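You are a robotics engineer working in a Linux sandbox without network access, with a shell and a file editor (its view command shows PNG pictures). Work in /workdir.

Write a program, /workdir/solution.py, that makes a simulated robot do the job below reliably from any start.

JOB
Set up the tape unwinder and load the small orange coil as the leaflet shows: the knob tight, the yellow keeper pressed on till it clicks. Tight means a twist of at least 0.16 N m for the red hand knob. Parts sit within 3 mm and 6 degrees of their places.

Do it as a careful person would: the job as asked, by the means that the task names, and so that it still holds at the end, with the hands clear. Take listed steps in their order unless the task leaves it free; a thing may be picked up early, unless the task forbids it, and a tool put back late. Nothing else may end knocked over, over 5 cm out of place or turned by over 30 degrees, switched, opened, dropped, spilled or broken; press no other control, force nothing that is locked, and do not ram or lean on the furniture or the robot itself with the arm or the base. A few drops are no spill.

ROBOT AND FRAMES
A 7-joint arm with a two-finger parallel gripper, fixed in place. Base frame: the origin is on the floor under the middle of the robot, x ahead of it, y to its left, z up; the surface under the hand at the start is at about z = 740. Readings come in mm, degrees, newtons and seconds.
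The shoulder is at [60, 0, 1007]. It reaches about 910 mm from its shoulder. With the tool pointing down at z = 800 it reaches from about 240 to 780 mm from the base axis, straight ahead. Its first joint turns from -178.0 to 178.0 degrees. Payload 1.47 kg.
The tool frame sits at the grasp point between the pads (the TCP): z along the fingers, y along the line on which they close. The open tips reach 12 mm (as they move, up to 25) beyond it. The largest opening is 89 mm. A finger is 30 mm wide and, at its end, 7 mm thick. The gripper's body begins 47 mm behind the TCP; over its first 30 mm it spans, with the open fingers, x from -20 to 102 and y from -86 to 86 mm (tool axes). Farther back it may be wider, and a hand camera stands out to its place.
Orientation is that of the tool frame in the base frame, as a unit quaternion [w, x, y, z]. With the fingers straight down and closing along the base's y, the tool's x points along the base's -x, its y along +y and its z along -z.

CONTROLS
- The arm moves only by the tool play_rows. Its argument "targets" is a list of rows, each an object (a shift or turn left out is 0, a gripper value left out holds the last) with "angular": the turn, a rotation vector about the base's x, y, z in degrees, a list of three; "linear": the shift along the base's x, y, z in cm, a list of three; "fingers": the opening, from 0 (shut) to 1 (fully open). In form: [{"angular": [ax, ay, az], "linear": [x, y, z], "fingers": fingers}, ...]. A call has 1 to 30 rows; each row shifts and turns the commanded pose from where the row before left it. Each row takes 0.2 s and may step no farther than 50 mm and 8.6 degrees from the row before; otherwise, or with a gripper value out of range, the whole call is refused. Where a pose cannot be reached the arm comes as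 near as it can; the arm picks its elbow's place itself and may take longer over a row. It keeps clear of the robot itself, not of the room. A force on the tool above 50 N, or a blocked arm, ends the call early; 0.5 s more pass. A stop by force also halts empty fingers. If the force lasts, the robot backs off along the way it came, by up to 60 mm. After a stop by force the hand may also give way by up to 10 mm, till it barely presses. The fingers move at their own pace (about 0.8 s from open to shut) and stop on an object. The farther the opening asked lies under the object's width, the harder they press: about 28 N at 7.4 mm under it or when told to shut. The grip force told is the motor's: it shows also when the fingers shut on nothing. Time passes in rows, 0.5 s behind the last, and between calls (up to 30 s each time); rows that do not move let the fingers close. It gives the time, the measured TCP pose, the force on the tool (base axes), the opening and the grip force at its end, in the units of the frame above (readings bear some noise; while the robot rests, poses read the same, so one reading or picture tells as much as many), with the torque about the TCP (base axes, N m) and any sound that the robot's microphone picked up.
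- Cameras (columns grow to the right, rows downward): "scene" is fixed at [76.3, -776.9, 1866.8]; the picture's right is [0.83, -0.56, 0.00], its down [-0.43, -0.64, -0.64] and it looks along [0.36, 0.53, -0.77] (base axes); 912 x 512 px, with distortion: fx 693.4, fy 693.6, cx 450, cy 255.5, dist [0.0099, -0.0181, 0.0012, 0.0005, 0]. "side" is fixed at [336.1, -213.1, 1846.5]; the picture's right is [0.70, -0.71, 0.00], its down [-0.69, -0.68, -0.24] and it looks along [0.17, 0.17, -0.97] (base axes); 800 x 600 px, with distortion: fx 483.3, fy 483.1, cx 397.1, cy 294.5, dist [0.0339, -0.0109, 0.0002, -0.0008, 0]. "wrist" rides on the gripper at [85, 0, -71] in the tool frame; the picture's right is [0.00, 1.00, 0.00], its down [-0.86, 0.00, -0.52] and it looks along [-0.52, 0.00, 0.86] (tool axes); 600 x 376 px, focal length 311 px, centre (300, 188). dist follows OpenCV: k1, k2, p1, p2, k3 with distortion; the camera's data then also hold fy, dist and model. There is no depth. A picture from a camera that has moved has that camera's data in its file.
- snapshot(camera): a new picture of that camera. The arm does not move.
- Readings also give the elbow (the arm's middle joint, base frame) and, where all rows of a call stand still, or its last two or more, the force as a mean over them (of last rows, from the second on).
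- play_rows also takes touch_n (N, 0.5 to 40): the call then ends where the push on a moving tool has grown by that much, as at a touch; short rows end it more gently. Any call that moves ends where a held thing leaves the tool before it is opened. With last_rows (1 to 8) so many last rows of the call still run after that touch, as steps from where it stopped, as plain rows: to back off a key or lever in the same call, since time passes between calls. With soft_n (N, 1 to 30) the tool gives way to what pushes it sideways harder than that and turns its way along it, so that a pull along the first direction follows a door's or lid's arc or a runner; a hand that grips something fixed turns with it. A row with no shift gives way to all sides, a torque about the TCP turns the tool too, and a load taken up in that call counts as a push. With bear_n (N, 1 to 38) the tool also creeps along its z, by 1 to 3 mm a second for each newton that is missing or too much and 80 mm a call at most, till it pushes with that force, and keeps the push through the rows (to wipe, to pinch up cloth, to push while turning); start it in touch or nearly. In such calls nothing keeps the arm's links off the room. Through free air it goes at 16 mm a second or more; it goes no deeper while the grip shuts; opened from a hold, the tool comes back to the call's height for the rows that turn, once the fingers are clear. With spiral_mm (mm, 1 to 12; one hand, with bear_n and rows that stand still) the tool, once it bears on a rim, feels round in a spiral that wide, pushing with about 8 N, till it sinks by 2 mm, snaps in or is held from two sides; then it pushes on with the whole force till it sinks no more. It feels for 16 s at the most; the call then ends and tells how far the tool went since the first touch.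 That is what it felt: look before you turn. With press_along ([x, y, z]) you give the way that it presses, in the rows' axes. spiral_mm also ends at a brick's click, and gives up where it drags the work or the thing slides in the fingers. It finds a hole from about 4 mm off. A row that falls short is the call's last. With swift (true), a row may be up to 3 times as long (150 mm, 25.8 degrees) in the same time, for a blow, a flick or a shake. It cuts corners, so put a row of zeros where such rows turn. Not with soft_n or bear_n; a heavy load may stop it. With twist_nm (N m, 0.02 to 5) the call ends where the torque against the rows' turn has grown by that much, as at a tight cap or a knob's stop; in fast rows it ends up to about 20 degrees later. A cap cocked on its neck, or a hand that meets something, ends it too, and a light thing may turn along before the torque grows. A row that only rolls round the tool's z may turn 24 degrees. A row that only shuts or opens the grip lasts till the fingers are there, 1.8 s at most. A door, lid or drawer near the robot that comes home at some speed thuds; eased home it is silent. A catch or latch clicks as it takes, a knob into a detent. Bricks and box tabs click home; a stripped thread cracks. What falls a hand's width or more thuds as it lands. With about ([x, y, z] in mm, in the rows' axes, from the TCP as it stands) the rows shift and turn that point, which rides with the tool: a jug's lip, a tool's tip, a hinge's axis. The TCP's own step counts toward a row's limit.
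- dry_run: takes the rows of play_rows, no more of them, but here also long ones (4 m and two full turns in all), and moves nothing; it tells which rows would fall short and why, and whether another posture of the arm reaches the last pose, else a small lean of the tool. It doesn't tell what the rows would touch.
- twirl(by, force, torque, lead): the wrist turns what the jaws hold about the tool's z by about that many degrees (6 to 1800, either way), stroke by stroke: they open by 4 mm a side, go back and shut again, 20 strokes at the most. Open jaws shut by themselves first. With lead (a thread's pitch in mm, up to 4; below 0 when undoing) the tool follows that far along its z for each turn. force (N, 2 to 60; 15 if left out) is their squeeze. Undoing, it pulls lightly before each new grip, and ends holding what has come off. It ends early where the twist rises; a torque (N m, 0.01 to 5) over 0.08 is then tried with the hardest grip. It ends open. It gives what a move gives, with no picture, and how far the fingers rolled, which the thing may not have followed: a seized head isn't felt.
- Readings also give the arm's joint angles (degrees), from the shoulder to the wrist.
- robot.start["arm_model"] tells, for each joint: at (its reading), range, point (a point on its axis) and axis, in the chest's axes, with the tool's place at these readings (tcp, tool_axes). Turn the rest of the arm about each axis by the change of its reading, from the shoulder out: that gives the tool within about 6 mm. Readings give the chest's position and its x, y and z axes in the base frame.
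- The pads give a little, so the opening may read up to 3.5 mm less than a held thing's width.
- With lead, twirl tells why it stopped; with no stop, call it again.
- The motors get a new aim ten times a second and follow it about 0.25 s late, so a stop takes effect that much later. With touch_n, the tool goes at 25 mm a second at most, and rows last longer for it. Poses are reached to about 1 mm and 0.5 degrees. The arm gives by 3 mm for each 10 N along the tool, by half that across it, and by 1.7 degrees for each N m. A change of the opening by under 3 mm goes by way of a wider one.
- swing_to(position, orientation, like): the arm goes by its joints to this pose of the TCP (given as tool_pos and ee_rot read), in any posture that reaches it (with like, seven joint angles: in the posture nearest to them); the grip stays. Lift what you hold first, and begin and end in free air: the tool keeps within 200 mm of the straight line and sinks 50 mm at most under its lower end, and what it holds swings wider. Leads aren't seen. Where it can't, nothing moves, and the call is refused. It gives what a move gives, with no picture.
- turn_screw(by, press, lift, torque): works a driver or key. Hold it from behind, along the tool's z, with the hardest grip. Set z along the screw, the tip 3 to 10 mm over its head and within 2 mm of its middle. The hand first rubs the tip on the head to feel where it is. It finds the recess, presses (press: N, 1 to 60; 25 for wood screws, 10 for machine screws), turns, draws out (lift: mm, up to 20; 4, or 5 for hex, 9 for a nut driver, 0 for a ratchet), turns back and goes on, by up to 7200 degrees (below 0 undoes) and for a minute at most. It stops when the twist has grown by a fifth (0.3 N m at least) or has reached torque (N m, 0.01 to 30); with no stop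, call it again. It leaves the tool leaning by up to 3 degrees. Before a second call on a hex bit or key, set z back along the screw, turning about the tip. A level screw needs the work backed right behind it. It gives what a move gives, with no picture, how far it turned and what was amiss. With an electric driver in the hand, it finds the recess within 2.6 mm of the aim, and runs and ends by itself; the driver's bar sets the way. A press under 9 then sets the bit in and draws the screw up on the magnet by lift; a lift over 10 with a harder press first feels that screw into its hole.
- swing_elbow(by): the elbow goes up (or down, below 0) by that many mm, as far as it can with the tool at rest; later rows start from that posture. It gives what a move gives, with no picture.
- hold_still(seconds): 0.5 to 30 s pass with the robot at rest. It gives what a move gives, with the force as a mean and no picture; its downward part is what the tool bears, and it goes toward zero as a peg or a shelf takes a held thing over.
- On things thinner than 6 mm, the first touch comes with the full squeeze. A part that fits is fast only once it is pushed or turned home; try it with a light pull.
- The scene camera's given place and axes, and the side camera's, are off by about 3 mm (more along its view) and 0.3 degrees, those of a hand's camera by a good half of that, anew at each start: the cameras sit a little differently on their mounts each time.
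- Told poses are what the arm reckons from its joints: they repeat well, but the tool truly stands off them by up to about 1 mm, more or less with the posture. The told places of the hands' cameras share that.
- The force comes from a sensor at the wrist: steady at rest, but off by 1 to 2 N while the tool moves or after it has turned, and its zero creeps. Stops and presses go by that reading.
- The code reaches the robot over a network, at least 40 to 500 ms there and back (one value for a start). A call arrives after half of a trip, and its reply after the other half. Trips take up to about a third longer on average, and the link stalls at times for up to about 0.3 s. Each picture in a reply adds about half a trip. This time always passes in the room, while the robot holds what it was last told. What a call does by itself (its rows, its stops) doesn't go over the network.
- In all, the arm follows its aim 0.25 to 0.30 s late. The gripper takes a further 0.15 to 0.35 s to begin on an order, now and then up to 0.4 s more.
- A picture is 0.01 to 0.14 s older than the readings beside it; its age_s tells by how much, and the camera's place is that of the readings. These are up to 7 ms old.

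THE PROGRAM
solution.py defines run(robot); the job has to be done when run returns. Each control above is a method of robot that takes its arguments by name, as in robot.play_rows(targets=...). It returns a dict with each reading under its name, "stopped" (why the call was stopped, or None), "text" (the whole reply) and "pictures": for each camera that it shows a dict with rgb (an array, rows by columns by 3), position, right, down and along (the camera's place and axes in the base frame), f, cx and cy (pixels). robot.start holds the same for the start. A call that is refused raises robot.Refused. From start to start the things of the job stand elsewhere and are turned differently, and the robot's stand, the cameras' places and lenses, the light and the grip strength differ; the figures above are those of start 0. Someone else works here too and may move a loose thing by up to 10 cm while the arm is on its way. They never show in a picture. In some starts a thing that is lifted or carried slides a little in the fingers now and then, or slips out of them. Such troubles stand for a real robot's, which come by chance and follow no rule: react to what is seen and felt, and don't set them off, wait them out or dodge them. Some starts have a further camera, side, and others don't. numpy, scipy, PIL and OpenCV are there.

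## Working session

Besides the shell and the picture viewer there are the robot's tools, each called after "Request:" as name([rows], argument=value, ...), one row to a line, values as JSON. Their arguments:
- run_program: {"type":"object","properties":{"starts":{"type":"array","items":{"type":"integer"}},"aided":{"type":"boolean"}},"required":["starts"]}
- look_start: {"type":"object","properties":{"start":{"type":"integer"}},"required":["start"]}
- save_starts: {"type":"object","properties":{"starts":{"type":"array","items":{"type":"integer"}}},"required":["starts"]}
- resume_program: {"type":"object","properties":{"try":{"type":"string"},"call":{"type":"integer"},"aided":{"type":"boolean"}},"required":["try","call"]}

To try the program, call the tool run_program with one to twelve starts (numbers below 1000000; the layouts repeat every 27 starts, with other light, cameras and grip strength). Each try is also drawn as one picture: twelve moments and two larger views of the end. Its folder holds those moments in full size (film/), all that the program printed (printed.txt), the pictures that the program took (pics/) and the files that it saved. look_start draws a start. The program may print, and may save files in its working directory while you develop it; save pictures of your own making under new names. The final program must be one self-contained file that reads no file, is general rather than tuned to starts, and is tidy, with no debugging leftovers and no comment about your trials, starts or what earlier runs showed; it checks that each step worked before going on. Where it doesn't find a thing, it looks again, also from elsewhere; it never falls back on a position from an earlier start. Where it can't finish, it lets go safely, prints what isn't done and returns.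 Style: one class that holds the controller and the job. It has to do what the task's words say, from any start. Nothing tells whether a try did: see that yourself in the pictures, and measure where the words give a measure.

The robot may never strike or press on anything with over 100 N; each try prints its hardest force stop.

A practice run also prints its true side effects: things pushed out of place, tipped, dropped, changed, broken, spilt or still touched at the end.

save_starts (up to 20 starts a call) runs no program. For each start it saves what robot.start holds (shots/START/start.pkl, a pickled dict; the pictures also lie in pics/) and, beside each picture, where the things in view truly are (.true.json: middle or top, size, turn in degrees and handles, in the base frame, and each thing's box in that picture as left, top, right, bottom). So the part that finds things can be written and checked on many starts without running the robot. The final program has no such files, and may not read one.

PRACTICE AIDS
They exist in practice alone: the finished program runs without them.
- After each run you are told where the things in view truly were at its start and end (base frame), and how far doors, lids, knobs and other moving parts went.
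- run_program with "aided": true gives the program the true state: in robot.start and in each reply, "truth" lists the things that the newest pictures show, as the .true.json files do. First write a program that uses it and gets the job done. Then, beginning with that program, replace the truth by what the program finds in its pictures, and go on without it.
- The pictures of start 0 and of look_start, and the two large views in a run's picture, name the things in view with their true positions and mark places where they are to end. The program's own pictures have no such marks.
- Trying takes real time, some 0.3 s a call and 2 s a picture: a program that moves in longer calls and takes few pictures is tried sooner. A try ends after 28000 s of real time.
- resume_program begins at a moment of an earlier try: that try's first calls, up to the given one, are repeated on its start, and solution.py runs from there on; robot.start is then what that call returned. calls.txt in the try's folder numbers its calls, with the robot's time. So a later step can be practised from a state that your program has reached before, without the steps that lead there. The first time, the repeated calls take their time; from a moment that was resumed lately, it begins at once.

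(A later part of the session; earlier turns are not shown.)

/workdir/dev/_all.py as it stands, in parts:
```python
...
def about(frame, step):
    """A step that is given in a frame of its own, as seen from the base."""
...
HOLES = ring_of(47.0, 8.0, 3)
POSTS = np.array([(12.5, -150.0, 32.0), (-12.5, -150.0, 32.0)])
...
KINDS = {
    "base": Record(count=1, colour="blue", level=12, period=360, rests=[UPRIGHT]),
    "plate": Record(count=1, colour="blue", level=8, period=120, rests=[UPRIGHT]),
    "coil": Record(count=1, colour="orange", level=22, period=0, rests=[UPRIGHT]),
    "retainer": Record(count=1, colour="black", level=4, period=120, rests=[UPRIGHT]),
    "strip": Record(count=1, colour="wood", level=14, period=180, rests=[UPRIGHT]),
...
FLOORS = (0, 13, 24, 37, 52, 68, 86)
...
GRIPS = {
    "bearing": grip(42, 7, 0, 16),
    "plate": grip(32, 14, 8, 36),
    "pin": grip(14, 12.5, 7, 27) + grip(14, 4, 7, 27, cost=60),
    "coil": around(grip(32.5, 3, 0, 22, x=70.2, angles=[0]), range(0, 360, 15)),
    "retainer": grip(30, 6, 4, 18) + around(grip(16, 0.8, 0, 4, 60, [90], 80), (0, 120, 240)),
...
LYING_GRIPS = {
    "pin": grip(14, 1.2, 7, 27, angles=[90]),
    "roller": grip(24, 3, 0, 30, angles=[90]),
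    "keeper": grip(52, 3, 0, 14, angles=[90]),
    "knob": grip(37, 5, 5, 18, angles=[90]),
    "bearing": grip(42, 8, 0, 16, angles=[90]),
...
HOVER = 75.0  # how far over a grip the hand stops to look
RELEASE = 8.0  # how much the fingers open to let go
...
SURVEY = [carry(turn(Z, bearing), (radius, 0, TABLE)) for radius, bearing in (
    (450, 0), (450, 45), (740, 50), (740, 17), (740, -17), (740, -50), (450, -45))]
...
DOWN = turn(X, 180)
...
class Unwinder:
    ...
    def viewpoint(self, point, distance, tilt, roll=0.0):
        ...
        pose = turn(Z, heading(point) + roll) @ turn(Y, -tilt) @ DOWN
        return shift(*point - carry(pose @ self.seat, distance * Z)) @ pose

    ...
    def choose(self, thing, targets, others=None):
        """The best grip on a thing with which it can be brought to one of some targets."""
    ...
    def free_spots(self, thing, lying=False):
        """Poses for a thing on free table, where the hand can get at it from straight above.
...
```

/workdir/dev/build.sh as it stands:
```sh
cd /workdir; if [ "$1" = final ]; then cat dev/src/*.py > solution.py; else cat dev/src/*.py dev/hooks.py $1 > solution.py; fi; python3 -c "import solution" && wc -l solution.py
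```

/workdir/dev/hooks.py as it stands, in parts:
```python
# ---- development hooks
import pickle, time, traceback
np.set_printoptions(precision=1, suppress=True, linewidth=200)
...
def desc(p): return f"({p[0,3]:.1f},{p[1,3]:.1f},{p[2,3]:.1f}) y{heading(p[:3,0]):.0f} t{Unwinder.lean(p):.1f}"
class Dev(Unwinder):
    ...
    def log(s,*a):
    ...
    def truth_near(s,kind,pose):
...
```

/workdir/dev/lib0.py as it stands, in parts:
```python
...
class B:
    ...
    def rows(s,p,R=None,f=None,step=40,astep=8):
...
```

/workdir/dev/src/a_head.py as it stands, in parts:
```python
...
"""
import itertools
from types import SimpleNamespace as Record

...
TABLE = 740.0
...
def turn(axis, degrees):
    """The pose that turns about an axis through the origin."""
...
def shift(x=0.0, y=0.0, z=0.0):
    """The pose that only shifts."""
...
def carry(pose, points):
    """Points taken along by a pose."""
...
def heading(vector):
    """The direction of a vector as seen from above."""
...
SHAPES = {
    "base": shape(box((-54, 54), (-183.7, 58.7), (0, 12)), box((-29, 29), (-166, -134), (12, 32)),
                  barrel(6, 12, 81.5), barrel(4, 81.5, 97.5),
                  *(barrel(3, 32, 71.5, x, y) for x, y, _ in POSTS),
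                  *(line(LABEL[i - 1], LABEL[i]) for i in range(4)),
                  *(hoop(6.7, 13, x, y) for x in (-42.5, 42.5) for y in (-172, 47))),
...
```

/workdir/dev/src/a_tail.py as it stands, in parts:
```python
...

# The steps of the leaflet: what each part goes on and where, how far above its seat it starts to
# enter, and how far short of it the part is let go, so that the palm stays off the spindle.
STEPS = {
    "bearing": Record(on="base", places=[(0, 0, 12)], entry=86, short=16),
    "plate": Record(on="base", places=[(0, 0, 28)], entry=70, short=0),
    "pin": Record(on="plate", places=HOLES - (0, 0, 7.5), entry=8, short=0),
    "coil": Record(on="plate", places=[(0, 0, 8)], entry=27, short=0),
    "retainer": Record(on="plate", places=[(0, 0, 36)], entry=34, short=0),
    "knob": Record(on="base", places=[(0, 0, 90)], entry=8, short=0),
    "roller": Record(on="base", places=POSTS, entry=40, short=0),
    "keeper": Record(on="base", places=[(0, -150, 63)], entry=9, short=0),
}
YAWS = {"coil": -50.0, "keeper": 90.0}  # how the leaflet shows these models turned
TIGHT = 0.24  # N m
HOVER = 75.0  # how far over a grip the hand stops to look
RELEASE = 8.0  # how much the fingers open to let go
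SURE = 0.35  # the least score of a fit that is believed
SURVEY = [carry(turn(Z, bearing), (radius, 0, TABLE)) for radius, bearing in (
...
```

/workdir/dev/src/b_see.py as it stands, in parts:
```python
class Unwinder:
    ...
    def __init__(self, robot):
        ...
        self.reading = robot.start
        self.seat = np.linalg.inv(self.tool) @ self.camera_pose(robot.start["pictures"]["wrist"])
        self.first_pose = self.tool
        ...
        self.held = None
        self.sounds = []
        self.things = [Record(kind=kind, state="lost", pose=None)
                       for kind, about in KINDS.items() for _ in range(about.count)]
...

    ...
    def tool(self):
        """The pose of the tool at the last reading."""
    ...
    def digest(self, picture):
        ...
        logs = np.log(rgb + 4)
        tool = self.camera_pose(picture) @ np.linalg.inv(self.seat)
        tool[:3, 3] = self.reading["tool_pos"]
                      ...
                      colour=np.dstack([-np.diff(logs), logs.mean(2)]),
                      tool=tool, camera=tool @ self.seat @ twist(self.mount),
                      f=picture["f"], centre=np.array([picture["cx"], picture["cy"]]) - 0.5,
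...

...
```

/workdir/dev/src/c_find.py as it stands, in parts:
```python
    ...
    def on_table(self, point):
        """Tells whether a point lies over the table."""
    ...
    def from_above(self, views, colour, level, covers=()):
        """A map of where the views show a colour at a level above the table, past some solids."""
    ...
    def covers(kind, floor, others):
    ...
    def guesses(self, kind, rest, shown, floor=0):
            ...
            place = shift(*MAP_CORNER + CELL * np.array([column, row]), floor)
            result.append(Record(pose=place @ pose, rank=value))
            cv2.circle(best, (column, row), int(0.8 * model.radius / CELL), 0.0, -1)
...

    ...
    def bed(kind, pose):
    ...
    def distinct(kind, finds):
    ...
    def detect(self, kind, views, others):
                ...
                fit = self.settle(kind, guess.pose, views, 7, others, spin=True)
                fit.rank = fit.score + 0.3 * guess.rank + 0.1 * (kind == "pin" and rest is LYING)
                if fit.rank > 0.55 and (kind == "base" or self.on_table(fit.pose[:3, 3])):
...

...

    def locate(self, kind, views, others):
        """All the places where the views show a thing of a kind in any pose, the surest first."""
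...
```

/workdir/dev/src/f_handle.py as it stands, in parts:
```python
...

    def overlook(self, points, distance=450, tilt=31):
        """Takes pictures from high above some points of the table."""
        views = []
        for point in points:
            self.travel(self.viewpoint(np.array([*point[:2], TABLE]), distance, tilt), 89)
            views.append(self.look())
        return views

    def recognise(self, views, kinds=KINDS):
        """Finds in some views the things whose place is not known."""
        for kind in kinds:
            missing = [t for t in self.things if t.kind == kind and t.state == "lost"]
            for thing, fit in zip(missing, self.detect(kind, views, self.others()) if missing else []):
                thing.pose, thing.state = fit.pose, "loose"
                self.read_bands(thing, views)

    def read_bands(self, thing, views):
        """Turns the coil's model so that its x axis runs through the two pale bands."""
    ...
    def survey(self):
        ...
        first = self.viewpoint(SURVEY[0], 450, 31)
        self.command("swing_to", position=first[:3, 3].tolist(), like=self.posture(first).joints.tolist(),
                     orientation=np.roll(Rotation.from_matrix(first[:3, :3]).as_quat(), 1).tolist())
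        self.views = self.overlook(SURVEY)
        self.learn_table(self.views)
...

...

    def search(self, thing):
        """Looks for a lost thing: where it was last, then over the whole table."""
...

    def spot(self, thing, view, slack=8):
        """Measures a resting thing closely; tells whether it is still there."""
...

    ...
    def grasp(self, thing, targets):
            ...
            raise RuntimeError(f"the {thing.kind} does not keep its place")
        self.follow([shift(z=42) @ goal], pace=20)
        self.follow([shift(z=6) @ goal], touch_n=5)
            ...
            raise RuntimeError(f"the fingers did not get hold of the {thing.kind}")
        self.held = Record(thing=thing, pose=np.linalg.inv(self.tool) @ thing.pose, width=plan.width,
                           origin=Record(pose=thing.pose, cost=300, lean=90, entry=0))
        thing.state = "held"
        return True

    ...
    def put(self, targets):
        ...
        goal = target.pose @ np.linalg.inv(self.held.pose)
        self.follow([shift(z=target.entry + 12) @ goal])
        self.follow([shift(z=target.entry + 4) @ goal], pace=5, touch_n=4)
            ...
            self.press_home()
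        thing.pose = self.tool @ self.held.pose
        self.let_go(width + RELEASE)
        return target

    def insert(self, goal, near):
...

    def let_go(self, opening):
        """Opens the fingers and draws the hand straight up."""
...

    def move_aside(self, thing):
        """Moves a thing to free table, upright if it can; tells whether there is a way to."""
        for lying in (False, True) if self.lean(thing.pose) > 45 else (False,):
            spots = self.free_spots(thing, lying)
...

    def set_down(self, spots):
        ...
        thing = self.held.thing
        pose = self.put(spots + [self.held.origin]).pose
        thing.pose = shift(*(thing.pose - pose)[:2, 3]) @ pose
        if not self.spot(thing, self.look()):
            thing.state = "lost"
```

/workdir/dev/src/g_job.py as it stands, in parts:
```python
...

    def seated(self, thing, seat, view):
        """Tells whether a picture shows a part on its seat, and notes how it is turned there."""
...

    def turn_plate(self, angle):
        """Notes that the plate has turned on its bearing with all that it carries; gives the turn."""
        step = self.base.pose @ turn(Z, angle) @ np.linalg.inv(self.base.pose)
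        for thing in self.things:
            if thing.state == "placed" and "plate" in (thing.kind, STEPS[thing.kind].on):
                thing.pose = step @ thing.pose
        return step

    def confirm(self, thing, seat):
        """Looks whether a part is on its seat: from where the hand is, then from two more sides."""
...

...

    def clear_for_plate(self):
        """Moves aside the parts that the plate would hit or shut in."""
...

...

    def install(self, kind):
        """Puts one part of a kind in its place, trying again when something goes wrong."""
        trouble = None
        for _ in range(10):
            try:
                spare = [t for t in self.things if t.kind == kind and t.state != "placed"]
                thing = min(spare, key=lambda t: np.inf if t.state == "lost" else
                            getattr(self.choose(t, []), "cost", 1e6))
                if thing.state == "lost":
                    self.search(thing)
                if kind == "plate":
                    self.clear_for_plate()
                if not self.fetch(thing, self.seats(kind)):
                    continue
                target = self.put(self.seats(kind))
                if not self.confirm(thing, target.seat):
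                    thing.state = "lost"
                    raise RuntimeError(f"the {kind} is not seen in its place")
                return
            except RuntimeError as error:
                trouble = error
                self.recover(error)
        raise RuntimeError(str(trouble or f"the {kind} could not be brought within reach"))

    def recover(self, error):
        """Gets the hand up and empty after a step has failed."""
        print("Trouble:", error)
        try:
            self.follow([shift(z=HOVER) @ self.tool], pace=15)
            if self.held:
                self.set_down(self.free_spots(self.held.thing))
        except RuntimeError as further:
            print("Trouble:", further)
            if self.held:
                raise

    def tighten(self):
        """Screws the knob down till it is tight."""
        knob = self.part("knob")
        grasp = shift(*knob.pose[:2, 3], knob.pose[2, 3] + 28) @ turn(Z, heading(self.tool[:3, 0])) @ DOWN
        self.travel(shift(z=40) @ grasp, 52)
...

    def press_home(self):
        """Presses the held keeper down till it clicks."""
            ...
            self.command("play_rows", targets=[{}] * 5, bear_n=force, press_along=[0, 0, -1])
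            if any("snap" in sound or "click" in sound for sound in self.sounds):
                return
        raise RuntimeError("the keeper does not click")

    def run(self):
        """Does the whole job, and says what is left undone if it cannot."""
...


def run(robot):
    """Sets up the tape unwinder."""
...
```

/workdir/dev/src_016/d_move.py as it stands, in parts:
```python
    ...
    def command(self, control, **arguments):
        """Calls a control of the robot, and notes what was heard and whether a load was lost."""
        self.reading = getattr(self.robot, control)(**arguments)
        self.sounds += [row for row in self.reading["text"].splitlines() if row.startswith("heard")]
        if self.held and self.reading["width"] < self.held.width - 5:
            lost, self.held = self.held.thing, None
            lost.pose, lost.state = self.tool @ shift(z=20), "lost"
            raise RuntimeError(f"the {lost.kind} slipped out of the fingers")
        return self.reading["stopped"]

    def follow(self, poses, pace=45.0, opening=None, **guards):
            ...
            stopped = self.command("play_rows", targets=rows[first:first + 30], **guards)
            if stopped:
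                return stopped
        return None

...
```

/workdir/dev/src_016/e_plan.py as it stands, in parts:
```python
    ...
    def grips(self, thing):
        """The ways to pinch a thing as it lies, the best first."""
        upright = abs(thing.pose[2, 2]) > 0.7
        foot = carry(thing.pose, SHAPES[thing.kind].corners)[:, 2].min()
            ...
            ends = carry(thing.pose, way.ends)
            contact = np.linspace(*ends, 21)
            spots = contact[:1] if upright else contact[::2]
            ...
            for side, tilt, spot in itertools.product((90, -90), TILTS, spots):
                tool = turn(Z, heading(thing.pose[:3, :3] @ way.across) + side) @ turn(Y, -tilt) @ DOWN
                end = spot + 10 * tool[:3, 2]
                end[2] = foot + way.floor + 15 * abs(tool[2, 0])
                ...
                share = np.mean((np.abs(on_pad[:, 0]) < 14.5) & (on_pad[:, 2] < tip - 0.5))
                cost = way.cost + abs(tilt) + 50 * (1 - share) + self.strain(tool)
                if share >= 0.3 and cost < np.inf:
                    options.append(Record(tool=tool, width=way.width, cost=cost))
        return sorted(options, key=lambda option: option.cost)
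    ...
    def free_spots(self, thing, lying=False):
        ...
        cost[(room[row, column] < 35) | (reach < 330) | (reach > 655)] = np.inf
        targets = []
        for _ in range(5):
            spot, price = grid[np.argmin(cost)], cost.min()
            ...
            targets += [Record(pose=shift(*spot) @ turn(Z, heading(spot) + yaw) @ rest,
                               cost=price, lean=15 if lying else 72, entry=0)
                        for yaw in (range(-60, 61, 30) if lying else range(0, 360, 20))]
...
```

View /workdir/dev/z.png

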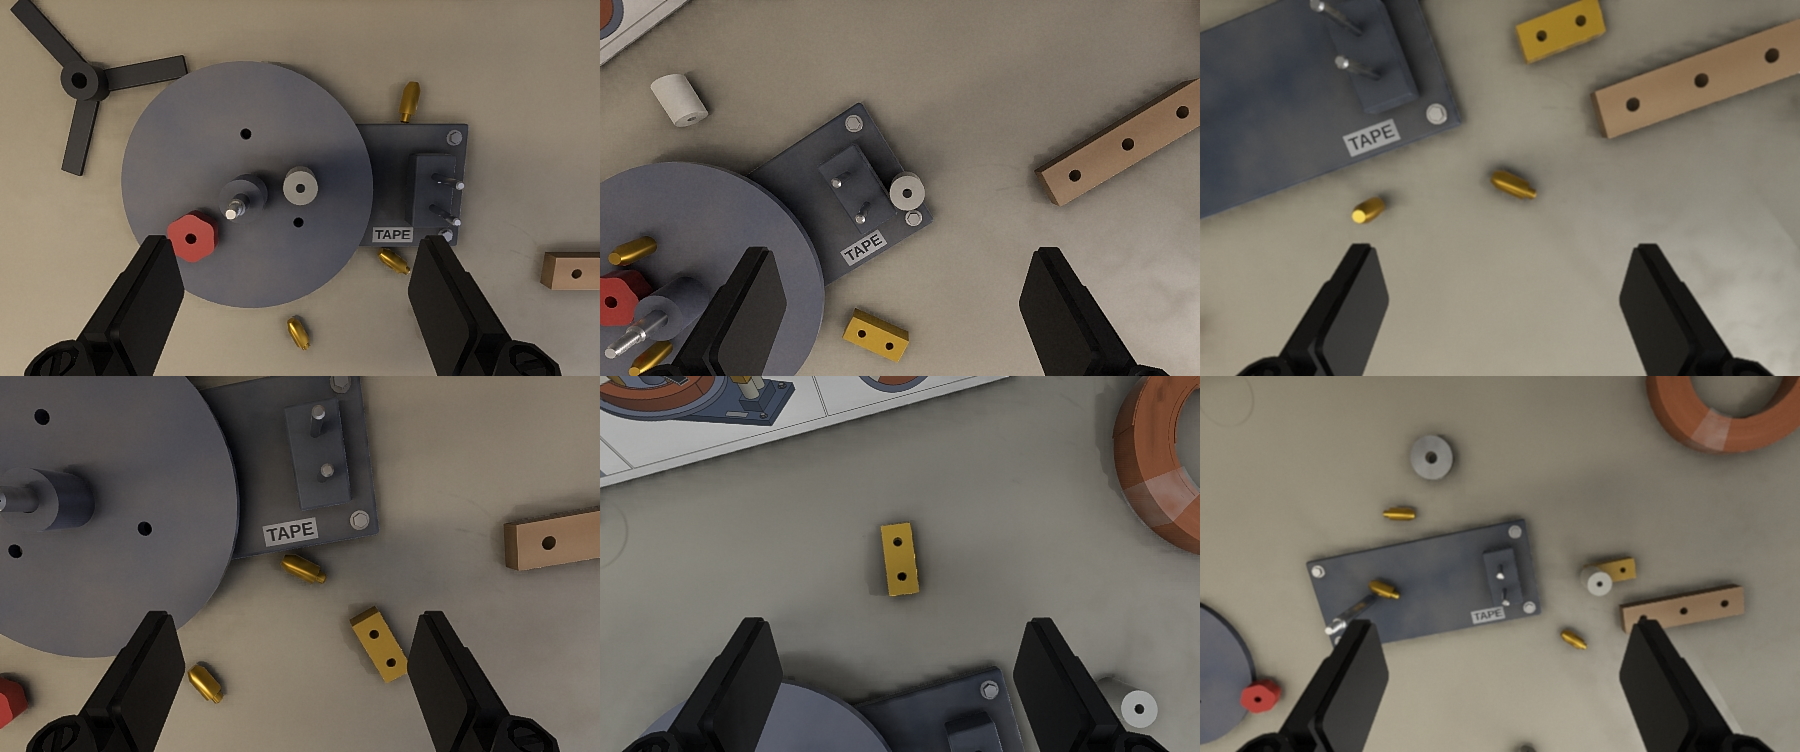

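```bash
cd /workdir; python3 - <<'EOF'
def sub(fn,a,b):
    s=open(fn).read(); assert s.count(a)==1,(fn,a,s.count(a)); open(fn,'w').write(s.replace(a,b))
def between(fn,a,b,new):
    s=open(fn).read(); i=s.index(a); j=s.index(b,i) if b else len(s); open(fn,'w').write(s[:i]+new+s[j:])
F='dev/src/c_find.py'
between(F,'    def locate',None,'''    def locate(self, kind, views, others, hints=()):
        """All the places where the views show a thing of a kind in any pose, the surest first."""
        sort, starts = KINDS[kind], list(hints)
        maps = [self.from_above(views, sort.colour, floor + sort.level, self.covers(kind, floor, others))
                for floor in FLOORS]
        for rest in sort.rests:
            guesses = [guess for floor, shown in zip(FLOORS, maps)
                       for guess in self.guesses(kind, rest, shown, floor)
                       if self.on_table(guess.pose[:3, 3])]
            starts += self.distinct(kind, guesses)[:3]
        found = []
        for start in starts:
            fit = self.tumble(kind, start.pose, views, others)
            found.append(Record(pose=fit.pose, match=start.match, rank=fit.score + 0.3 * start.match))
        return self.distinct(kind, found)
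''')
sub(F,'Record(pose=place @ pose, rank=value)','Record(pose=place @ pose, match=value, rank=value)')
sub(F,'0.3 * guess.rank + 0.1','0.3 * guess.match + 0.1')

F='dev/src/b_see.py'
sub(F,'self.sounds = []','self.clicked = False')
F='dev/src/d_move.py'
between(F,'        self.reading = getattr','        if self.held and','''        try:
            self.reading = getattr(self.robot, control)(**arguments)
        except self.robot.Refused as refusal:
            raise RuntimeError(f"the robot refused to move: {refusal}") from refusal
        self.clicked |= bool(re.search("heard.*(snap|click)", self.reading["text"]))
''')
sub(F,'            if stopped:\n                raise RuntimeError(f"the arm was stopped','            if stopped and "left the tool" not in stopped:\n                raise RuntimeError(f"the arm was stopped')
sub('dev/src/a_head.py','import itertools\n','import contextlib\nimport itertools\nimport re\n')

F='dev/src/e_plan.py'
between(F,'        upright = abs(thing.pose','            contact = ','''        bed = self.bed(thing.kind, thing.pose)
        slope = bed @ shift(*-bed[:3, 3])
        level = np.linalg.inv(slope) @ thing.pose
        upright = abs(level[2, 2]) > 0.7
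        foot = carry(level, SHAPES[thing.kind].corners)[:, 2].min()
        options = []
        for way in (GRIPS if upright else LYING_GRIPS).get(thing.kind, []):
            ends = carry(level, way.ends)
''')
sub(F,'''                tool = turn(Z, heading(thing.pose[:3, :3] @ way.across) + side) @ turn(Y, -tilt) @ DOWN
''','''                tool = turn(Z, heading(across) + side) @ turn(Y, -tilt) @ DOWN
''')
sub(F,'''            ends = carry(level, way.ends)
            contact = np.linspace(*ends, 21)
''','''            contact = np.linspace(*carry(level, way.ends), 21)
            across = level[:3, :3] @ way.across if upright else np.cross(Z, level[:3, 2])
''')
sub(F,'self.strain(tool)\n                if share','self.strain(slope @ tool)\n                if share')
sub(F,'options.append(Record(tool=tool,','options.append(Record(tool=slope @ tool,')
sub(F,'''                               cost=price, lean=15 if lying else 72, entry=0)''','''                               cost=price, lean=lean, entry=0)''')
sub(F,'''        targets = []
        for _ in range(5):''','''        targets, lean = [], 15 if lying and self.lean(thing.pose) > 45 else 72
        for _ in range(5):''')

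F='dev/src/f_handle.py'
between(F,'    def overlook','    def recognise','''    def overlook(self, points, distance=450, tilt=31):
        """Takes pictures from above some points."""
        views = []
        for point in points:
            self.travel(self.viewpoint(point, distance, tilt), 89)
            views.append(self.look())
        return views

    def surround(self, point, distance):
        """Takes three pictures of a place, side by side."""
        radius = np.linalg.norm(point[:2])
        point = point * np.r_[[np.clip(radius, 380, 860) / radius] * 2, 1]
        side = 0.4 * distance * np.cross(Z, point) / np.linalg.norm(point[:2])
        tilt = np.clip(20 + 0.13 * (radius - 620), 20, 52)
        return self.overlook([point - side, point, point + side], distance, tilt)

''')
sub(F,'''        self.command("swing_to", position=first[:3, 3].tolist(), like=self.posture(first).joints.tolist(),
                     orientation=np.roll(Rotation.from_matrix(first[:3, :3]).as_quat(), 1).tolist())
''','''        quaternion = np.roll(Rotation.from_matrix(first[:3, :3]).as_quat(), 1)
        with contextlib.suppress(RuntimeError):
            self.command("swing_to", position=first[:3, 3].tolist(), orientation=quaternion.tolist(),
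                         like=self.posture(first).joints.tolist())
''')
between(F,'    def search','    def spot','''    def sightings(self, thing):
        """Yields close measurements of what may be a lost thing: near its last place, then anywhere."""
        rounds = [lambda: self.overlook(SURVEY), lambda: self.overlook(SURVEY[::-1], 400, 18)]
        if thing.pose is not None:
            rounds.insert(0, lambda: self.surround(np.r_[thing.pose[:2, 3], TABLE], 350))
        model = SHAPES[thing.kind]
        for look_around in rounds:
            for hint in self.locate(thing.kind, look_around(), self.others())[:3]:
                if hint.rank > 0.45:
                    views = self.surround(carry(hint.pose, model.middle), 210 + model.radius)
                    best = self.locate(thing.kind, views, self.others(), [hint])[0]
                    yield Record(pose=best.pose, rank=best.rank, views=views)

    def search(self, thing):
        """Finds a lost thing, however and on whatever it has come to rest."""
        best = Record(pose=None, rank=0.5)
        for sighting in self.sightings(thing):
            best = max(best, sighting, key=lambda one: one.rank)
            if best.rank > 0.62:
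                break
        if best.pose is None:
            raise RuntimeError(f"the {thing.kind} is not to be found")
        thing.pose, thing.state = best.pose, "loose"
        self.read_bands(thing, best.views)

''')
between(F,'        self.follow([shift(z=42) @ goal]','        self.held = Record','''        up = self.bed(thing.kind, thing.pose)[:3, 2]
        self.follow([shift(*42 * up) @ goal], pace=20)
        self.follow([shift(*6 * up) @ goal], touch_n=5)
        if self.tool[2, 3] < goal[2, 3] + 9:
            self.follow([goal], touch_n=5)
        if self.tool[2, 3] > goal[2, 3] + 3:
            thing.state = "lost"
            raise RuntimeError(f"the fingers met something over the {thing.kind}")
        self.set_fingers(0)
        if abs(self.reading["width"] - plan.width + 0.5) > 3.5 or not self.spot(thing, self.look(), 4):
            thing.state = "lost"
            self.set_fingers(plan.opening)
            raise RuntimeError(f"the fingers did not get hold of the {thing.kind}")
''')
sub(F,'''        thing.state = "held"
''','''        thing.state, self.clicked = "held", False
''')
between(F,'    def put','        self.follow([shift(z=target.entry + 12)','''    def bring(self, targets):
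        """Carries the held part over the best of some targets, and gives that target."""
        target = self.best_placing(self.held.pose, self.held.width, targets, self.others())
        if target is None:
            raise RuntimeError(f"the {self.held.thing.kind} cannot be brought to its place")
        self.travel(shift(z=target.entry + 14) @ target.pose @ np.linalg.inv(self.held.pose))
        return target

    def put(self, target):
        """Lowers the held part onto its target and lets go of it."""
        thing = self.held.thing
        self.check_hold(self.look())
        goal = target.pose @ np.linalg.inv(self.held.pose)
''')
sub(F,'''        thing.pose = self.tool @ self.held.pose
        self.let_go(width + RELEASE)
        return target
''','''        self.let_go()
''')
between(F,'    def let_go','    def move_aside','''    def let_go(self, opening=None):
        """Opens the fingers, by a little unless told how far, and draws the hand straight up."""
        if self.held:
            opening = opening or self.held.width + RELEASE
            self.held.thing.pose, self.held.thing.state = self.tool @ self.held.pose, "loose"
            self.held = None
        self.set_fingers(opening)
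        self.follow([shift(z=30) @ self.tool], pace=10)
        self.follow([shift(z=HOVER - 30) @ self.tool], pace=25)

''')
sub(F,'if self.lean(thing.pose) > 45 else (False,):','if thing.pose[2, 2] < 0.7 else (False,):')
sub(F,'''        pose = self.put(spots + [self.held.origin]).pose
        thing.pose = shift(*(thing.pose - pose)[:2, 3]) @ pose
''','''        target = self.bring(spots + [self.held.origin])
        self.put(target)
        thing.pose = shift(*(thing.pose - target.pose)[:2, 3]) @ target.pose
''')
EOF
grep -n "origin" dev/src/f_handle.py; grep -h "twirl" runs/016_start1/log.txt | cut -c1-420; grep -h -A8 "twirl" runs/016_start1/log.txt | grep "fit knob" | cut -c1-160; grep -h "fit knob (1, 1, 5" runs/01[56]*/log.txt | awk '{print $11,$12,$13,$14,$15,$16,$17,$18,$19,$20}' | head -40
```

```text
165:                           origin=Record(pose=thing.pose, cost=300, lean=90, entry=0))
261:        target = self.bring(spots + [self.held.origin])
[210 398s]     twirl {'by': 900} (560.0,41.1,856.4) y-0 t0.9 w 55.2 F [-0.1 -0.6  0. ] J [  3  14   2 118  -1  48   6] fingers rolled: 900.0 strokes: 7
[211 462s]     twirl {'by': 900} (560.7,41.4,854.0) y-0 t1.5 w 55.2 F [ 0.2 -0.3 -0.2] J [  4  15   2 117  -1  49   6] fingers rolled: 900.0 strokes: 7
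[212 492s]     twirl {'by': 900} (560.6,41.2,853.4) y-124 t1.4 w 55.2 F [ 1.3 -0.2  1.1] J [ 46  21 -44 117  18  51 116] fingers rolled: 317.0 strokes: 4 stopped: the twist at the wrist rose to the torque asked for
[217 496s]   fit knob (1, 1, 5, 0, 0, 12) (560.0,39.9,823.9) y9 t0.0 d [-0.1 -0.8  1.4] score 0.76 shown 1.00 est-true [-0.  -0.1  0.9] tilt 0 
(560.1,-160.0,829.7) y0 t0.0 d [-0.2 -0.3 -0.3] score 0.72 shown
(559.9,-159.6,823.4) y1 t0.0 d [-0.3 0.1 0.9] score 0.67 shown
(560.7,-159.4,831.3) y-1 t0.0 d [ 0.6 -0.5 1.3] score 0.67
(559.5,-159.8,824.7) y6 t0.0 d [-0.7 -0.9 2.2] score 0.73 shown
(561.3,-160.2,831.4) y-3 t0.0 d [0.3 0.1 1.4] score 0.70 shown
(560.3,-160.6,823.9) y2 t0.0 d [-0.7 -0.3 1.4] score 0.65 shown
(610.8,-59.5,832.0) y60 t0.0 d [1. 0.2 2. ] score 0.75
(609.3,-60.3,824.5) y59 t0.0 d [-0.6 -0.6 2. ] score 0.74
(560.4,40.1,831.1) y-2 t0.0 d [0.9 0.1 1.1] score 0.74 shown
(559.5,39.3,823.8) y9 t0.0 d [-0. -0.7 1.3] score 0.72 shown
(561.0,-159.7,831.5) y-1 t0.0 d [0.6 0.2 1.5] score 0.77 shown
(560.0,-160.7,823.7) y8 t0.0 d [-0.3 -0.8 1.2] score 0.76 shown
(560.8,40.8,830.9) y0 t0.0 d [0.7 0. 0.9] score 0.77 shown
(560.0,39.9,823.9) y9 t0.0 d [-0.1 -0.8 1.4] score 0.76 shown
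(560.7,-159.3,831.4) y60 t0.0 d [0.6 0. 1.4] score 0.74 shown
(559.9,-160.1,824.2) y67 t0.0 d [-0.2 -0.8 1.7] score 0.74 shown
(561.2,40.8,830.8) y60 t0.0 d [ 0.1 -0.2 0.8] score 0.75
(560.3,40.7,823.2) y66 t0.0 d [-0.9 -0.3 0.7] score 0.77 shown
(560.7,38.9,831.7) y-1 t0.0 d [ 0.6 -0.1 1.7] score 0.75
(560.9,39.2,824.8) y7 t0.0 d [0.9 0.2 2.3] score 0.78 shown
(560.8,-59.2,831.7) y0 t0.0 d [0.7 0.6 1.7] score 0.73 shown
(560.0,-60.3,824.7) y9 t0.0 d [-0.1 -0.5 2.2] score 0.73 shown
(560.9,-109.5,831.5) y-69 t0.0 d [-0.2 -0.2 1.5] score 0.77 shown
(560.6,-109.1,823.8) y-68 t0.0 d [-0.5 0.2 1.3] score 0.78 shown
(560.3,-60.2,831.4) y7 t0.0 d [ 0.6 -0.3 1.4] score 0.74
(560.5,-59.8,824.3) y8 t0.0 d [0.8 0.1 1.8] score 0.77 shown
(560.6,-208.6,830.9) y-1 t0.0 d [0. 0.4 0.9] score 0.76 shown
(560.2,-209.4,823.2) y5 t0.0 d [-0.3 -0.5 0.7] score 0.75 shown
```

```bash
cd /workdir; python3 - <<'EOF'
def sub(fn,a,b):
    s=open(fn).read(); assert s.count(a)==1,(fn,a,s.count(a)); open(fn,'w').write(s.replace(a,b))
def between(fn,a,b,new):
    s=open(fn).read(); i=s.index(a); j=s.index(b,i) if b else len(s); open(fn,'w').write(s[:i]+new+s[j:])
between('dev/src/a_tail.py','# The steps of the leaflet','YAWS =','''# The steps of the leaflet: what each part goes on and where, how far above its seat it starts to
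# enter, how far short of it the part is let go, and how far off it may be seen and count as there.
STEPS = {
    "bearing": Record(on="base", places=[(0, 0, 12)], entry=86, short=16, play=3),
    "plate": Record(on="base", places=[(0, 0, 28)], entry=70, short=0, play=3),
    "pin": Record(on="plate", places=HOLES - (0, 0, 7.5), entry=8, short=0, play=3),
    "coil": Record(on="plate", places=[(0, 0, 8)], entry=27, short=0, play=7),
    "retainer": Record(on="plate", places=[(0, 0, 36)], entry=34, short=0, play=3),
    "knob": Record(on="base", places=[(0, 0, 88)], entry=10, short=2, play=6),
    "roller": Record(on="base", places=POSTS, entry=40, short=0, play=3),
    "keeper": Record(on="base", places=[(0, -150, 63)], entry=9, short=0, play=3),
}
FINISH = {"pin": "plate", "coil": "coil", "retainer": "retainer", "knob": "knob"}  # set right after each
''')
sub('dev/src/b_see.py','Record(kind=kind, state="lost", pose=None)','Record(kind=kind, state="lost", pose=None, seat=None, finished=False)')
sub('dev/src/b_see.py','''        self.seat = np.linalg.inv(self.tool)''','''        self.bracket = np.linalg.inv(self.tool)''')
import glob
for f in glob.glob('dev/src/*.py'):
    s=open(f).read(); s=s.replace('self.seat @','self.bracket @').replace('inv(self.seat)','inv(self.bracket)').replace('@ self.seat,','@ self.bracket,'); open(f,'w').write(s)
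F='dev/src/f_handle.py'
sub(F,'''        self.follow([shift(z=30) @ self.tool], pace=10)
        return True
''','''        thing.seat, thing.finished = None, False
        self.follow([shift(z=30) @ self.tool], pace=10)
        return True
''')
sub(F,'''        target = self.bring(spots + [self.held.origin])
''','''        thing.seat = None
        target = self.bring(spots + [self.held.origin])
''')
F='dev/src/g_job.py'
between(F,'    def seated','    def turn_plate','''    def claim(self, thing, pose, seat):
        """Takes a part as placed if its measured pose is on a seat; tells whether it is."""
        near = np.linalg.norm((pose - seat)[:3, 3]) < STEPS[thing.kind].play and pose[2, 2] > 0.995
        if near and (self.clicked or thing.kind != "keeper"):
            thing.pose = shift(*seat[:3, 3]) @ turn(Z, heading(pose[:3, 0]))
            thing.state, thing.seat = "placed", seat
        return thing.state == "placed"

    def seated(self, thing, view):
        """Tells whether a picture shows a part on its seat, and notes how it sits there."""
        kind, seat, others = thing.kind, thing.seat, self.others(thing)
        if kind == "pin":
            fit, axis = self.fit(kind, seat, [view], (6, 6, 0, 0, 0, 0), others), self.base.pose[:3, 3]
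            if fit.score > SURE:
                seat = self.turn_plate(heading(fit.pose[:3, 3] - axis) - heading(seat[:3, 3] - axis)) @ seat
        slack, period = 5 if kind == "coil" else 1, KINDS[kind].period
        fits = [self.fit(kind, seat @ turn(Z, yaw), [view], (slack, slack, 5, 0, 0, 12 * (period > 0)), others)
                for yaw in (range(0, period, 20) if kind in ("retainer", "knob") else (0,))]
        fit = max(fits, key=lambda fit: fit.score)
        if fit.score < SURE or not self.claim(thing, fit.pose, seat):
            return False
        if kind == "coil":
            self.spot(thing, view, 4)
        return True

''')
sub(F,'''        step = self.base.pose @ turn(Z, angle) @ np.linalg.inv(self.base.pose)
''','''        step = about(self.base.pose, turn(Z, angle))
''')
sub(F,'''                thing.pose = step @ thing.pose
''','''                thing.pose, thing.seat = step @ thing.pose, step @ thing.seat
''')
between(F,'    def confirm','    def clear_for_plate','''    def confirm(self, thing):
        """Makes sure that a part is on its seat: from where the hand is, else from two more sides."""
        for roll in (None, 50, -50):
            if roll:
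                self.travel(self.viewpoint(thing.seat[:3, 3], 230, 10, roll), 89)
            elif np.linalg.norm((self.tool - thing.seat)[:2, 3]) > 100:
                continue
            if self.seated(thing, self.look()):
                return
        thing.state, thing.seat = "lost", None
        raise RuntimeError(f"the {thing.kind} is not seen in its place")

    def square_up(self, thing):
        """Centres the coil, or turns the plate or the retainer till it points as the leaflet shows."""
        for _ in range(3):
            origin = self.part(STEPS[thing.kind].on).pose
            off = (heading(thing.pose[:3, 0]) - heading(origin[:3, 0]) + 60) % 120 - 60
            off *= thing.kind != "coil"
            seat = shift(*(origin - thing.pose)[:2, 3]) @ thing.pose @ turn(Z, -off)
            if abs(off) < 2.5 and np.linalg.norm((seat - thing.pose)[:2, 3]) < 1.5:
                break
            if not self.grasp(thing, [Record(pose=seat, cost=0, lean=25)]):
                break
            self.follow([shift(z=0.5) @ seat @ np.linalg.inv(self.held.pose)])
            self.let_go()
            if thing.kind == "plate":
                self.turn_plate(-off)
            thing.pose = thing.seat = seat
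            self.confirm(thing)

''')
between(F,'    def install','    def press_home','''    def install(self, kind):
        """Brings a part of a kind to its seat, or at least one move nearer to it."""
        def effort(part):
            if part.seat is not None or part.state == "lost":
                return -1
            return getattr(self.choose(part, []), "cost", np.inf)

        thing = min((t for t in self.things if t.kind == kind and t.state != "placed"), key=effort)
        if thing.seat is not None:
            self.confirm(thing)
        elif thing.state == "lost":
            self.retrieve(thing)
        else:
            if kind == "plate":
                self.clear_for_plate()
            if self.fetch(thing, self.seats(kind)):
                target = self.bring(self.seats(kind))
                thing.seat = target.seat
                self.put(target)
                self.confirm(thing)

    def retrieve(self, thing):
        """Finds a lost part. If it fell onto the unwinder, it is taken off and what it hit is checked."""
        self.search(thing)
        if any(self.claim(thing, thing.pose, target.seat) for target in self.seats(thing.kind)):
            return
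        if self.held_up(thing):
            self.fetch(thing, [])
            before = [None, *STEPS][list(STEPS).index(thing.kind)]
            for other in self.things:
                if other.kind == before != "knob" and other.state == "placed":
                    other.state, other.finished = "loose", False

    def held_up(self, thing):
        """Tells whether a thing lies on the unwinder or leans on it, rather than on the table."""
        corners = carry(thing.pose, SHAPES[thing.kind].corners)
        near = np.linalg.norm(corners[:, :2] - self.base.pose[:2, 3], axis=1).min() < 100
        return near and (corners[:, 2].min() > TABLE + 3 or self.bed(thing.kind, thing.pose)[2, 2] < 0.995)

    def recover(self):
        """Gets the hand up and empty after a step has failed."""
        with contextlib.suppress(RuntimeError):
            self.command("hold_still", seconds=1.0)
            self.follow([shift(z=HOVER) @ self.tool], pace=15)
            if self.held:
                self.set_down(self.free_spots(self.held.thing))
        if self.held:
            thing = self.held.thing
            with contextlib.suppress(RuntimeError):
                self.follow([shift(z=TABLE - self.tool[2, 3]) @ self.tool], touch_n=3)
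                self.let_go(self.held.width + RELEASE)
            thing.state = "lost"

    def tighten(self, knob):
        """Screws the knob down till it is tight."""
        grasp = shift(*knob.seat[:3, 3] + 30 * Z) @ turn(Z, heading(self.tool[:3, 0])) @ DOWN
        self.travel(shift(z=40) @ grasp, 52)
        self.follow([shift(z=12) @ grasp], pace=10)
        self.follow([grasp], touch_n=5)
        for _ in range(5):
            stopped = self.command("twirl", by=900, force=15, torque=TIGHT, lead=1.25)
            if stopped:
                break
        self.let_go(55)
        view, seat = self.look(), self.base.pose @ shift(z=83)
        fit = max((self.fit("knob", seat @ turn(Z, yaw), [view], (1, 1, 5, 0, 0, 12), self.others(knob))
                   for yaw in (0, 15, 30, 45)), key=lambda fit: fit.score)
        if fit.score < SURE or fit.pose[2, 3] > seat[2, 3] + 4 or "torque" not in (stopped or ""):
            knob.state = "loose"
            raise RuntimeError("the knob did not come tight")
        knob.pose = shift(*(seat - fit.pose)[:3, 3]) @ fit.pose

''')
between(F,'            if any("snap"','        raise RuntimeError("the keeper','''            if self.clicked:
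                return
''')
between(F,'    def run(self)','def run(robot)','''    def to_do(self):
        """What is left of the job, in the leaflet's order: each step's name, method and subject."""
        steps = []
        for kind in STEPS:
            steps += [(f"place the {kind}", self.install, kind)
                      for thing in self.things if thing.kind == kind and thing.state != "placed"]
            if kind in FINISH and not self.part(FINISH[kind]).finished:
                name = "tighten" if kind == "knob" else "line up"
                steps.append((f"{name} the {FINISH[kind]}", self.finish, self.part(FINISH[kind])))
        return steps

    def finish(self, thing):
        """Sets a placed part right."""
        if thing.kind == "knob":
            self.tighten(thing)
        else:
            self.square_up(thing)
        thing.finished = True

    def run(self):
        """Does the whole job, and says what is left undone if it cannot."""
        tries = Counter()
        steps = [("find the unwinder", self.survey, None)]
        while steps and tries[len(steps)] < TRIES:
            tries[len(steps)] += 1
            name, method, subject = steps[0]
            try:
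                method(subject)
            except RuntimeError as error:
                print(f"Could not {name}: {error}.")
                self.recover()
            steps = self.to_do()
        with contextlib.suppress(RuntimeError):
            self.follow([shift(z=60) @ self.tool], pace=20)
        print(f"Not done: {', '.join(step[0] for step in steps)}." if steps else "The job is done.")


''')
EOF
sed -n '/def survey/,/def find_table/p' dev/src/f_handle.py
```

```text
    def survey(self):
        """Finds the unwinder, sets the camera right on it, and finds everything else."""
        first = self.viewpoint(SURVEY[0], 450, 31)
        quaternion = np.roll(Rotation.from_matrix(first[:3, :3]).as_quat(), 1)
        with contextlib.suppress(RuntimeError):
            self.command("swing_to", position=first[:3, 3].tolist(), orientation=quaternion.tolist(),
                         like=self.posture(first).joints.tolist())
        self.views = self.overlook(SURVEY)
        self.learn_table(self.views)
        self.recognise(self.views, ["base"])
        if self.base.state == "lost":
            self.views += self.overlook(SURVEY[::-1], 400, 20)
            self.recognise(self.views, ["base"])
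        if self.base.state == "lost":
            raise RuntimeError("the unwinder is not to be seen")
        self.base.state = "fixed"
        self.find_table()
        self.find_leaflet()
        middle = carry(self.base.pose, (0, -65, 25))
        close = []
        for roll, tilt, distance in ((-100, 0, 290), (0, 31, 250), (0, 0, 250), (100, 0, 290)):
            self.travel(self.viewpoint(middle, distance, tilt, roll), 89)
            close.append(self.look())
        for slack in (5, 2):
            self.base.pose = self.fit("base", self.base.pose, close, (slack, slack, 0, 0, 0, 1),
                                      calibrate=True).pose
        self.recognise(self.views)

    def find_table(self):
```

```bash
cd /workdir; python3 - <<'EOF'
def sub(fn,a,b):
    s=open(fn).read(); assert s.count(a)==1,(fn,a,s.count(a)); open(fn,'w').write(s.replace(a,b))
def between(fn,a,b,new):
    s=open(fn).read(); i=s.index(a); j=s.index(b,i) if b else len(s); open(fn,'w').write(s[:i]+new+s[j:])
F='dev/src/f_handle.py'
between(F,'    def survey','    def find_table','''    def find_unwinder(self):
        """Looks over the whole table for the unwinder's base, the table's edges and the leaflet."""
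        first = self.viewpoint(SURVEY[0], 450, 31)
        quaternion = np.roll(Rotation.from_matrix(first[:3, :3]).as_quat(), 1)
        with contextlib.suppress(RuntimeError):
            self.command("swing_to", position=first[:3, 3].tolist(), orientation=quaternion.tolist(),
                         like=self.posture(first).joints.tolist())
        self.views = self.overlook(SURVEY)
        self.learn_table(self.views)
        self.recognise(self.views, ["base"])
        if self.base.state == "lost":
            self.views += self.overlook(SURVEY[::-1], 400, 20)
            self.recognise(self.views, ["base"])
        if self.base.state == "lost":
            raise RuntimeError("its base is not to be seen")
        self.find_table()
        self.find_leaflet()

    def survey(self):
        """Measures the unwinder from close by, sets the camera right on it, and finds the parts."""
        if not self.table.any():
            self.find_unwinder()
        middle, close = carry(self.base.pose, (0, -65, 25)), []
        for roll, tilt, distance in ((-100, 0, 290), (0, 31, 250), (0, 0, 250), (100, 0, 290)):
            self.travel(self.viewpoint(middle, distance, tilt, roll), 89)
            close.append(self.look())
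        for slack in (5, 2):
            self.base.pose = self.fit("base", self.base.pose, close, (slack, slack, 0, 0, 0, 1),
                                      calibrate=True).pose
        self.base.state = "fixed"
        self.recognise(self.views)

''')
F='dev/src/g_job.py'
between(F,'    def to_do','    def finish','''    def to_do(self):
        """What is left of the job, in the leaflet's order: the name and the action of each step."""
        steps = [] if self.base.state == "fixed" else [("find the unwinder", self.survey)]
        for kind in STEPS:
            steps += [(f"place the {kind}", partial(self.install, kind))
                      for thing in self.things if thing.kind == kind and thing.state != "placed"]
            if kind in FINISH and not self.part(FINISH[kind]).finished:
                verb, thing = "tighten" if kind == "knob" else "line up", self.part(FINISH[kind])
                steps.append((f"{verb} the {thing.kind}", partial(self.finish, thing)))
        return steps

''')
between(F,'        tries = Counter()','            except RuntimeError as error','''        steps, tries = self.to_do(), Counter()
        while steps and tries[len(steps)] < TRIES:
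            tries[len(steps)] += 1
            name, action = steps[0]
            try:
                action()
''')
sub(F,'''print(f"Not done: {', '.join(step[0] for step in steps)}."''','''print(f"Not done: {', '.join(name for name, _ in steps)}."''')
sub('dev/src/a_head.py','from types import','from collections import Counter\nfrom functools import partial\nfrom types import')
sub('dev/src/a_tail.py','SURE = 0.35','TRIES = 14  # moves that one step may take\nSURE = 0.35')
F='dev/hooks.py'
between(F,'    def put(s','def run(robot)','''    def bring(s,targets):
        s.log('PUT',s.held.thing.kind); r=super().bring(targets); s.log('put at',desc(r.pose),round(r.cost)); return r
    def square_up(s,t):
        s.log("SQUARE",t.kind,desc(t.pose)); super().square_up(t)
    def locate(s,kind,views,others,hints=()):
        s.quiet=1; r=super().locate(kind,views,others,hints); s.quiet=0
        s.log('LOCATE',kind,'; '.join(f'{desc(f.pose)} {f.rank:.2f}' for f in r[:3]),s.truth_near(kind,r[0].pose) if r else ''); return r
    def recover(s):
        s.log('TROUBLE',sys.exc_info()[1]); super().recover()
''')
sub(F,'import pickle, time, traceback','import pickle, sys, time, traceback')
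EOF
cat > dev/x_slip.py <<'EOF'

class Slip(Dev):
    armed=False
    def bring(s,targets):
        k=s.held.thing.kind; s.count=getattr(s,'count',Counter())
        s.armed=s.rng.random()<(0.4 if s.count[k]<1 else 0.1); s.count[k]+=s.armed
        return super().bring(targets)
    def follow(s,poses,pace=45.0,opening=None,**g):
        if not(s.armed and s.held and len(poses)>4): return super().follow(poses,pace,opening,**g)
        s.armed=False; k=int(s.rng.integers(1,len(poses))); rows=[];last=s.tool; mark=0
        for i,pose in enumerate(poses[:k+4]):
            move,spin=s.difference(last,pose); c=int(max(np.linalg.norm(move)/45,np.linalg.norm(spin)/8))+1
            rows+=[{"linear":(move/c/10).tolist(),"angular":(spin/c).tolist()} for _ in range(c)]; last=pose
            if i==k: mark=len(rows)-1
        s.log('DROP',s.held.thing.kind,'row',k,len(poses))
        rows[mark]['fingers']=min(1,(s.held.width+14)/89); rows+=[{}]*3
        cut=max(0,len(rows)-30)
        if cut: s.command('play_rows',targets=rows[:cut])
        s.command('play_rows',targets=rows[cut:]); s.set_fingers(0)
def run(robot):
    d=Slip(robot); d.rng=np.random.default_rng(int(robot.start['pictures']['wrist']['rgb'].sum()))
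    try: d.run()
    except Exception: print(traceback.format_exc()[-900:])
    d.log('END'); print('clock',d.reading['clock'],'pictures',d.n)
EOF
sh dev/build.sh dev/x_slip.py; python3 -m pyflakes solution.py 2>/dev/null | head; cat dev/t_plan.py
```

```text
1520 solution.py
from v import *
for s in [int(a) for a in sys.argv[1:]] or (2,4,6,8,9,11,16,18,21,22,23,24):
    u=mk(s); things,u.mount=pickle.load(open(f'/tmp/th{s}.pkl','rb')); tr={}
    for f in glob.glob(f'../shots/{s}/pics/*.true.json'):
        for t in json.load(open(f))['things']: tr[(t['name'],tuple(t['centre']))]=t
    u.things=[Record(kind=t.kind,pose=t.pose,state='fixed' if t.kind=='base' else 'loose') for t in things if t.kind in('base','strip','retainer') ]; u.base=u.things[0]; u.find_leaflet()
    for t in tr.values():
        k,p=truepose(t)
        if k is None: continue
        if k=='retainer' and s!=24: continue
        if k=='retainer': u.things=[x for x in u.things if x.kind!=k]
        if t['tilt']>45: p=min((x.pose for x in things if x.kind=='pin'),key=lambda q:np.linalg.norm(q[:3,3]-p[:3,3]))
        u.things.append(Record(kind=k,pose=p,state='loose'))
    u.table[:]=0; cv2.rectangle(u.table,u.cells([270,-750]).tolist(),u.cells([1000,600]).tolist(),1,-1)
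    t0=time.time(); out=[]
    def tl(h): return round(u.lean(thing.pose@np.linalg.inv(h)))
    for kind,step in STEPS.items():
        for _ in step.places:
            thing=min([t for t in u.things if t.kind==kind and t.state!='placed'],key=lambda t:getattr(u.choose(t,[]),'cost',1e6))
            if kind=='plate':
                def fetch(t,_):
                    sp=u.free_spots(t); p=u.choose(t,sp)
                    if not p and t.pose[2,2]<.5: sp=u.free_spots(t,True); p=u.choose(t,sp)
                    out.append(f'clear {t.kind} {p and round(p.cost)}')
                    if p: t.pose=u.best_placing(p.hold,p.width,sp,u.others(t)).pose
                u.fetch=fetch; u.clear_for_plate()
            p=u.choose(thing,u.seats(kind))
            for _ in range(3):
                if p: break
                sp=u.free_spots(thing); p=u.choose(thing,sp)
                if not p and thing.pose[2,2]<.5: sp=u.free_spots(thing,True); p=u.choose(thing,sp)
                out.append(f'aside {kind} {p and (round(p.cost),tl(p.hold),p.width)}')
                if not p: break
                thing.pose=u.best_placing(p.hold,p.width,sp,u.others(thing)).pose; p=u.choose(thing,u.seats(kind))
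            if not p: out.append('FAIL '+kind); thing.state='placed'; continue
            out.append(f'{kind[:3]} {round(p.cost)}'+(f'/t{tl(p.hold)}' if tl(p.hold) else ''))
            thing.pose=u.best_placing(p.hold,p.width,u.seats(kind),u.others(thing)).seat; thing.state='placed'
    print(s,', '.join(out),f'{time.time()-t0:.0f}s')
```

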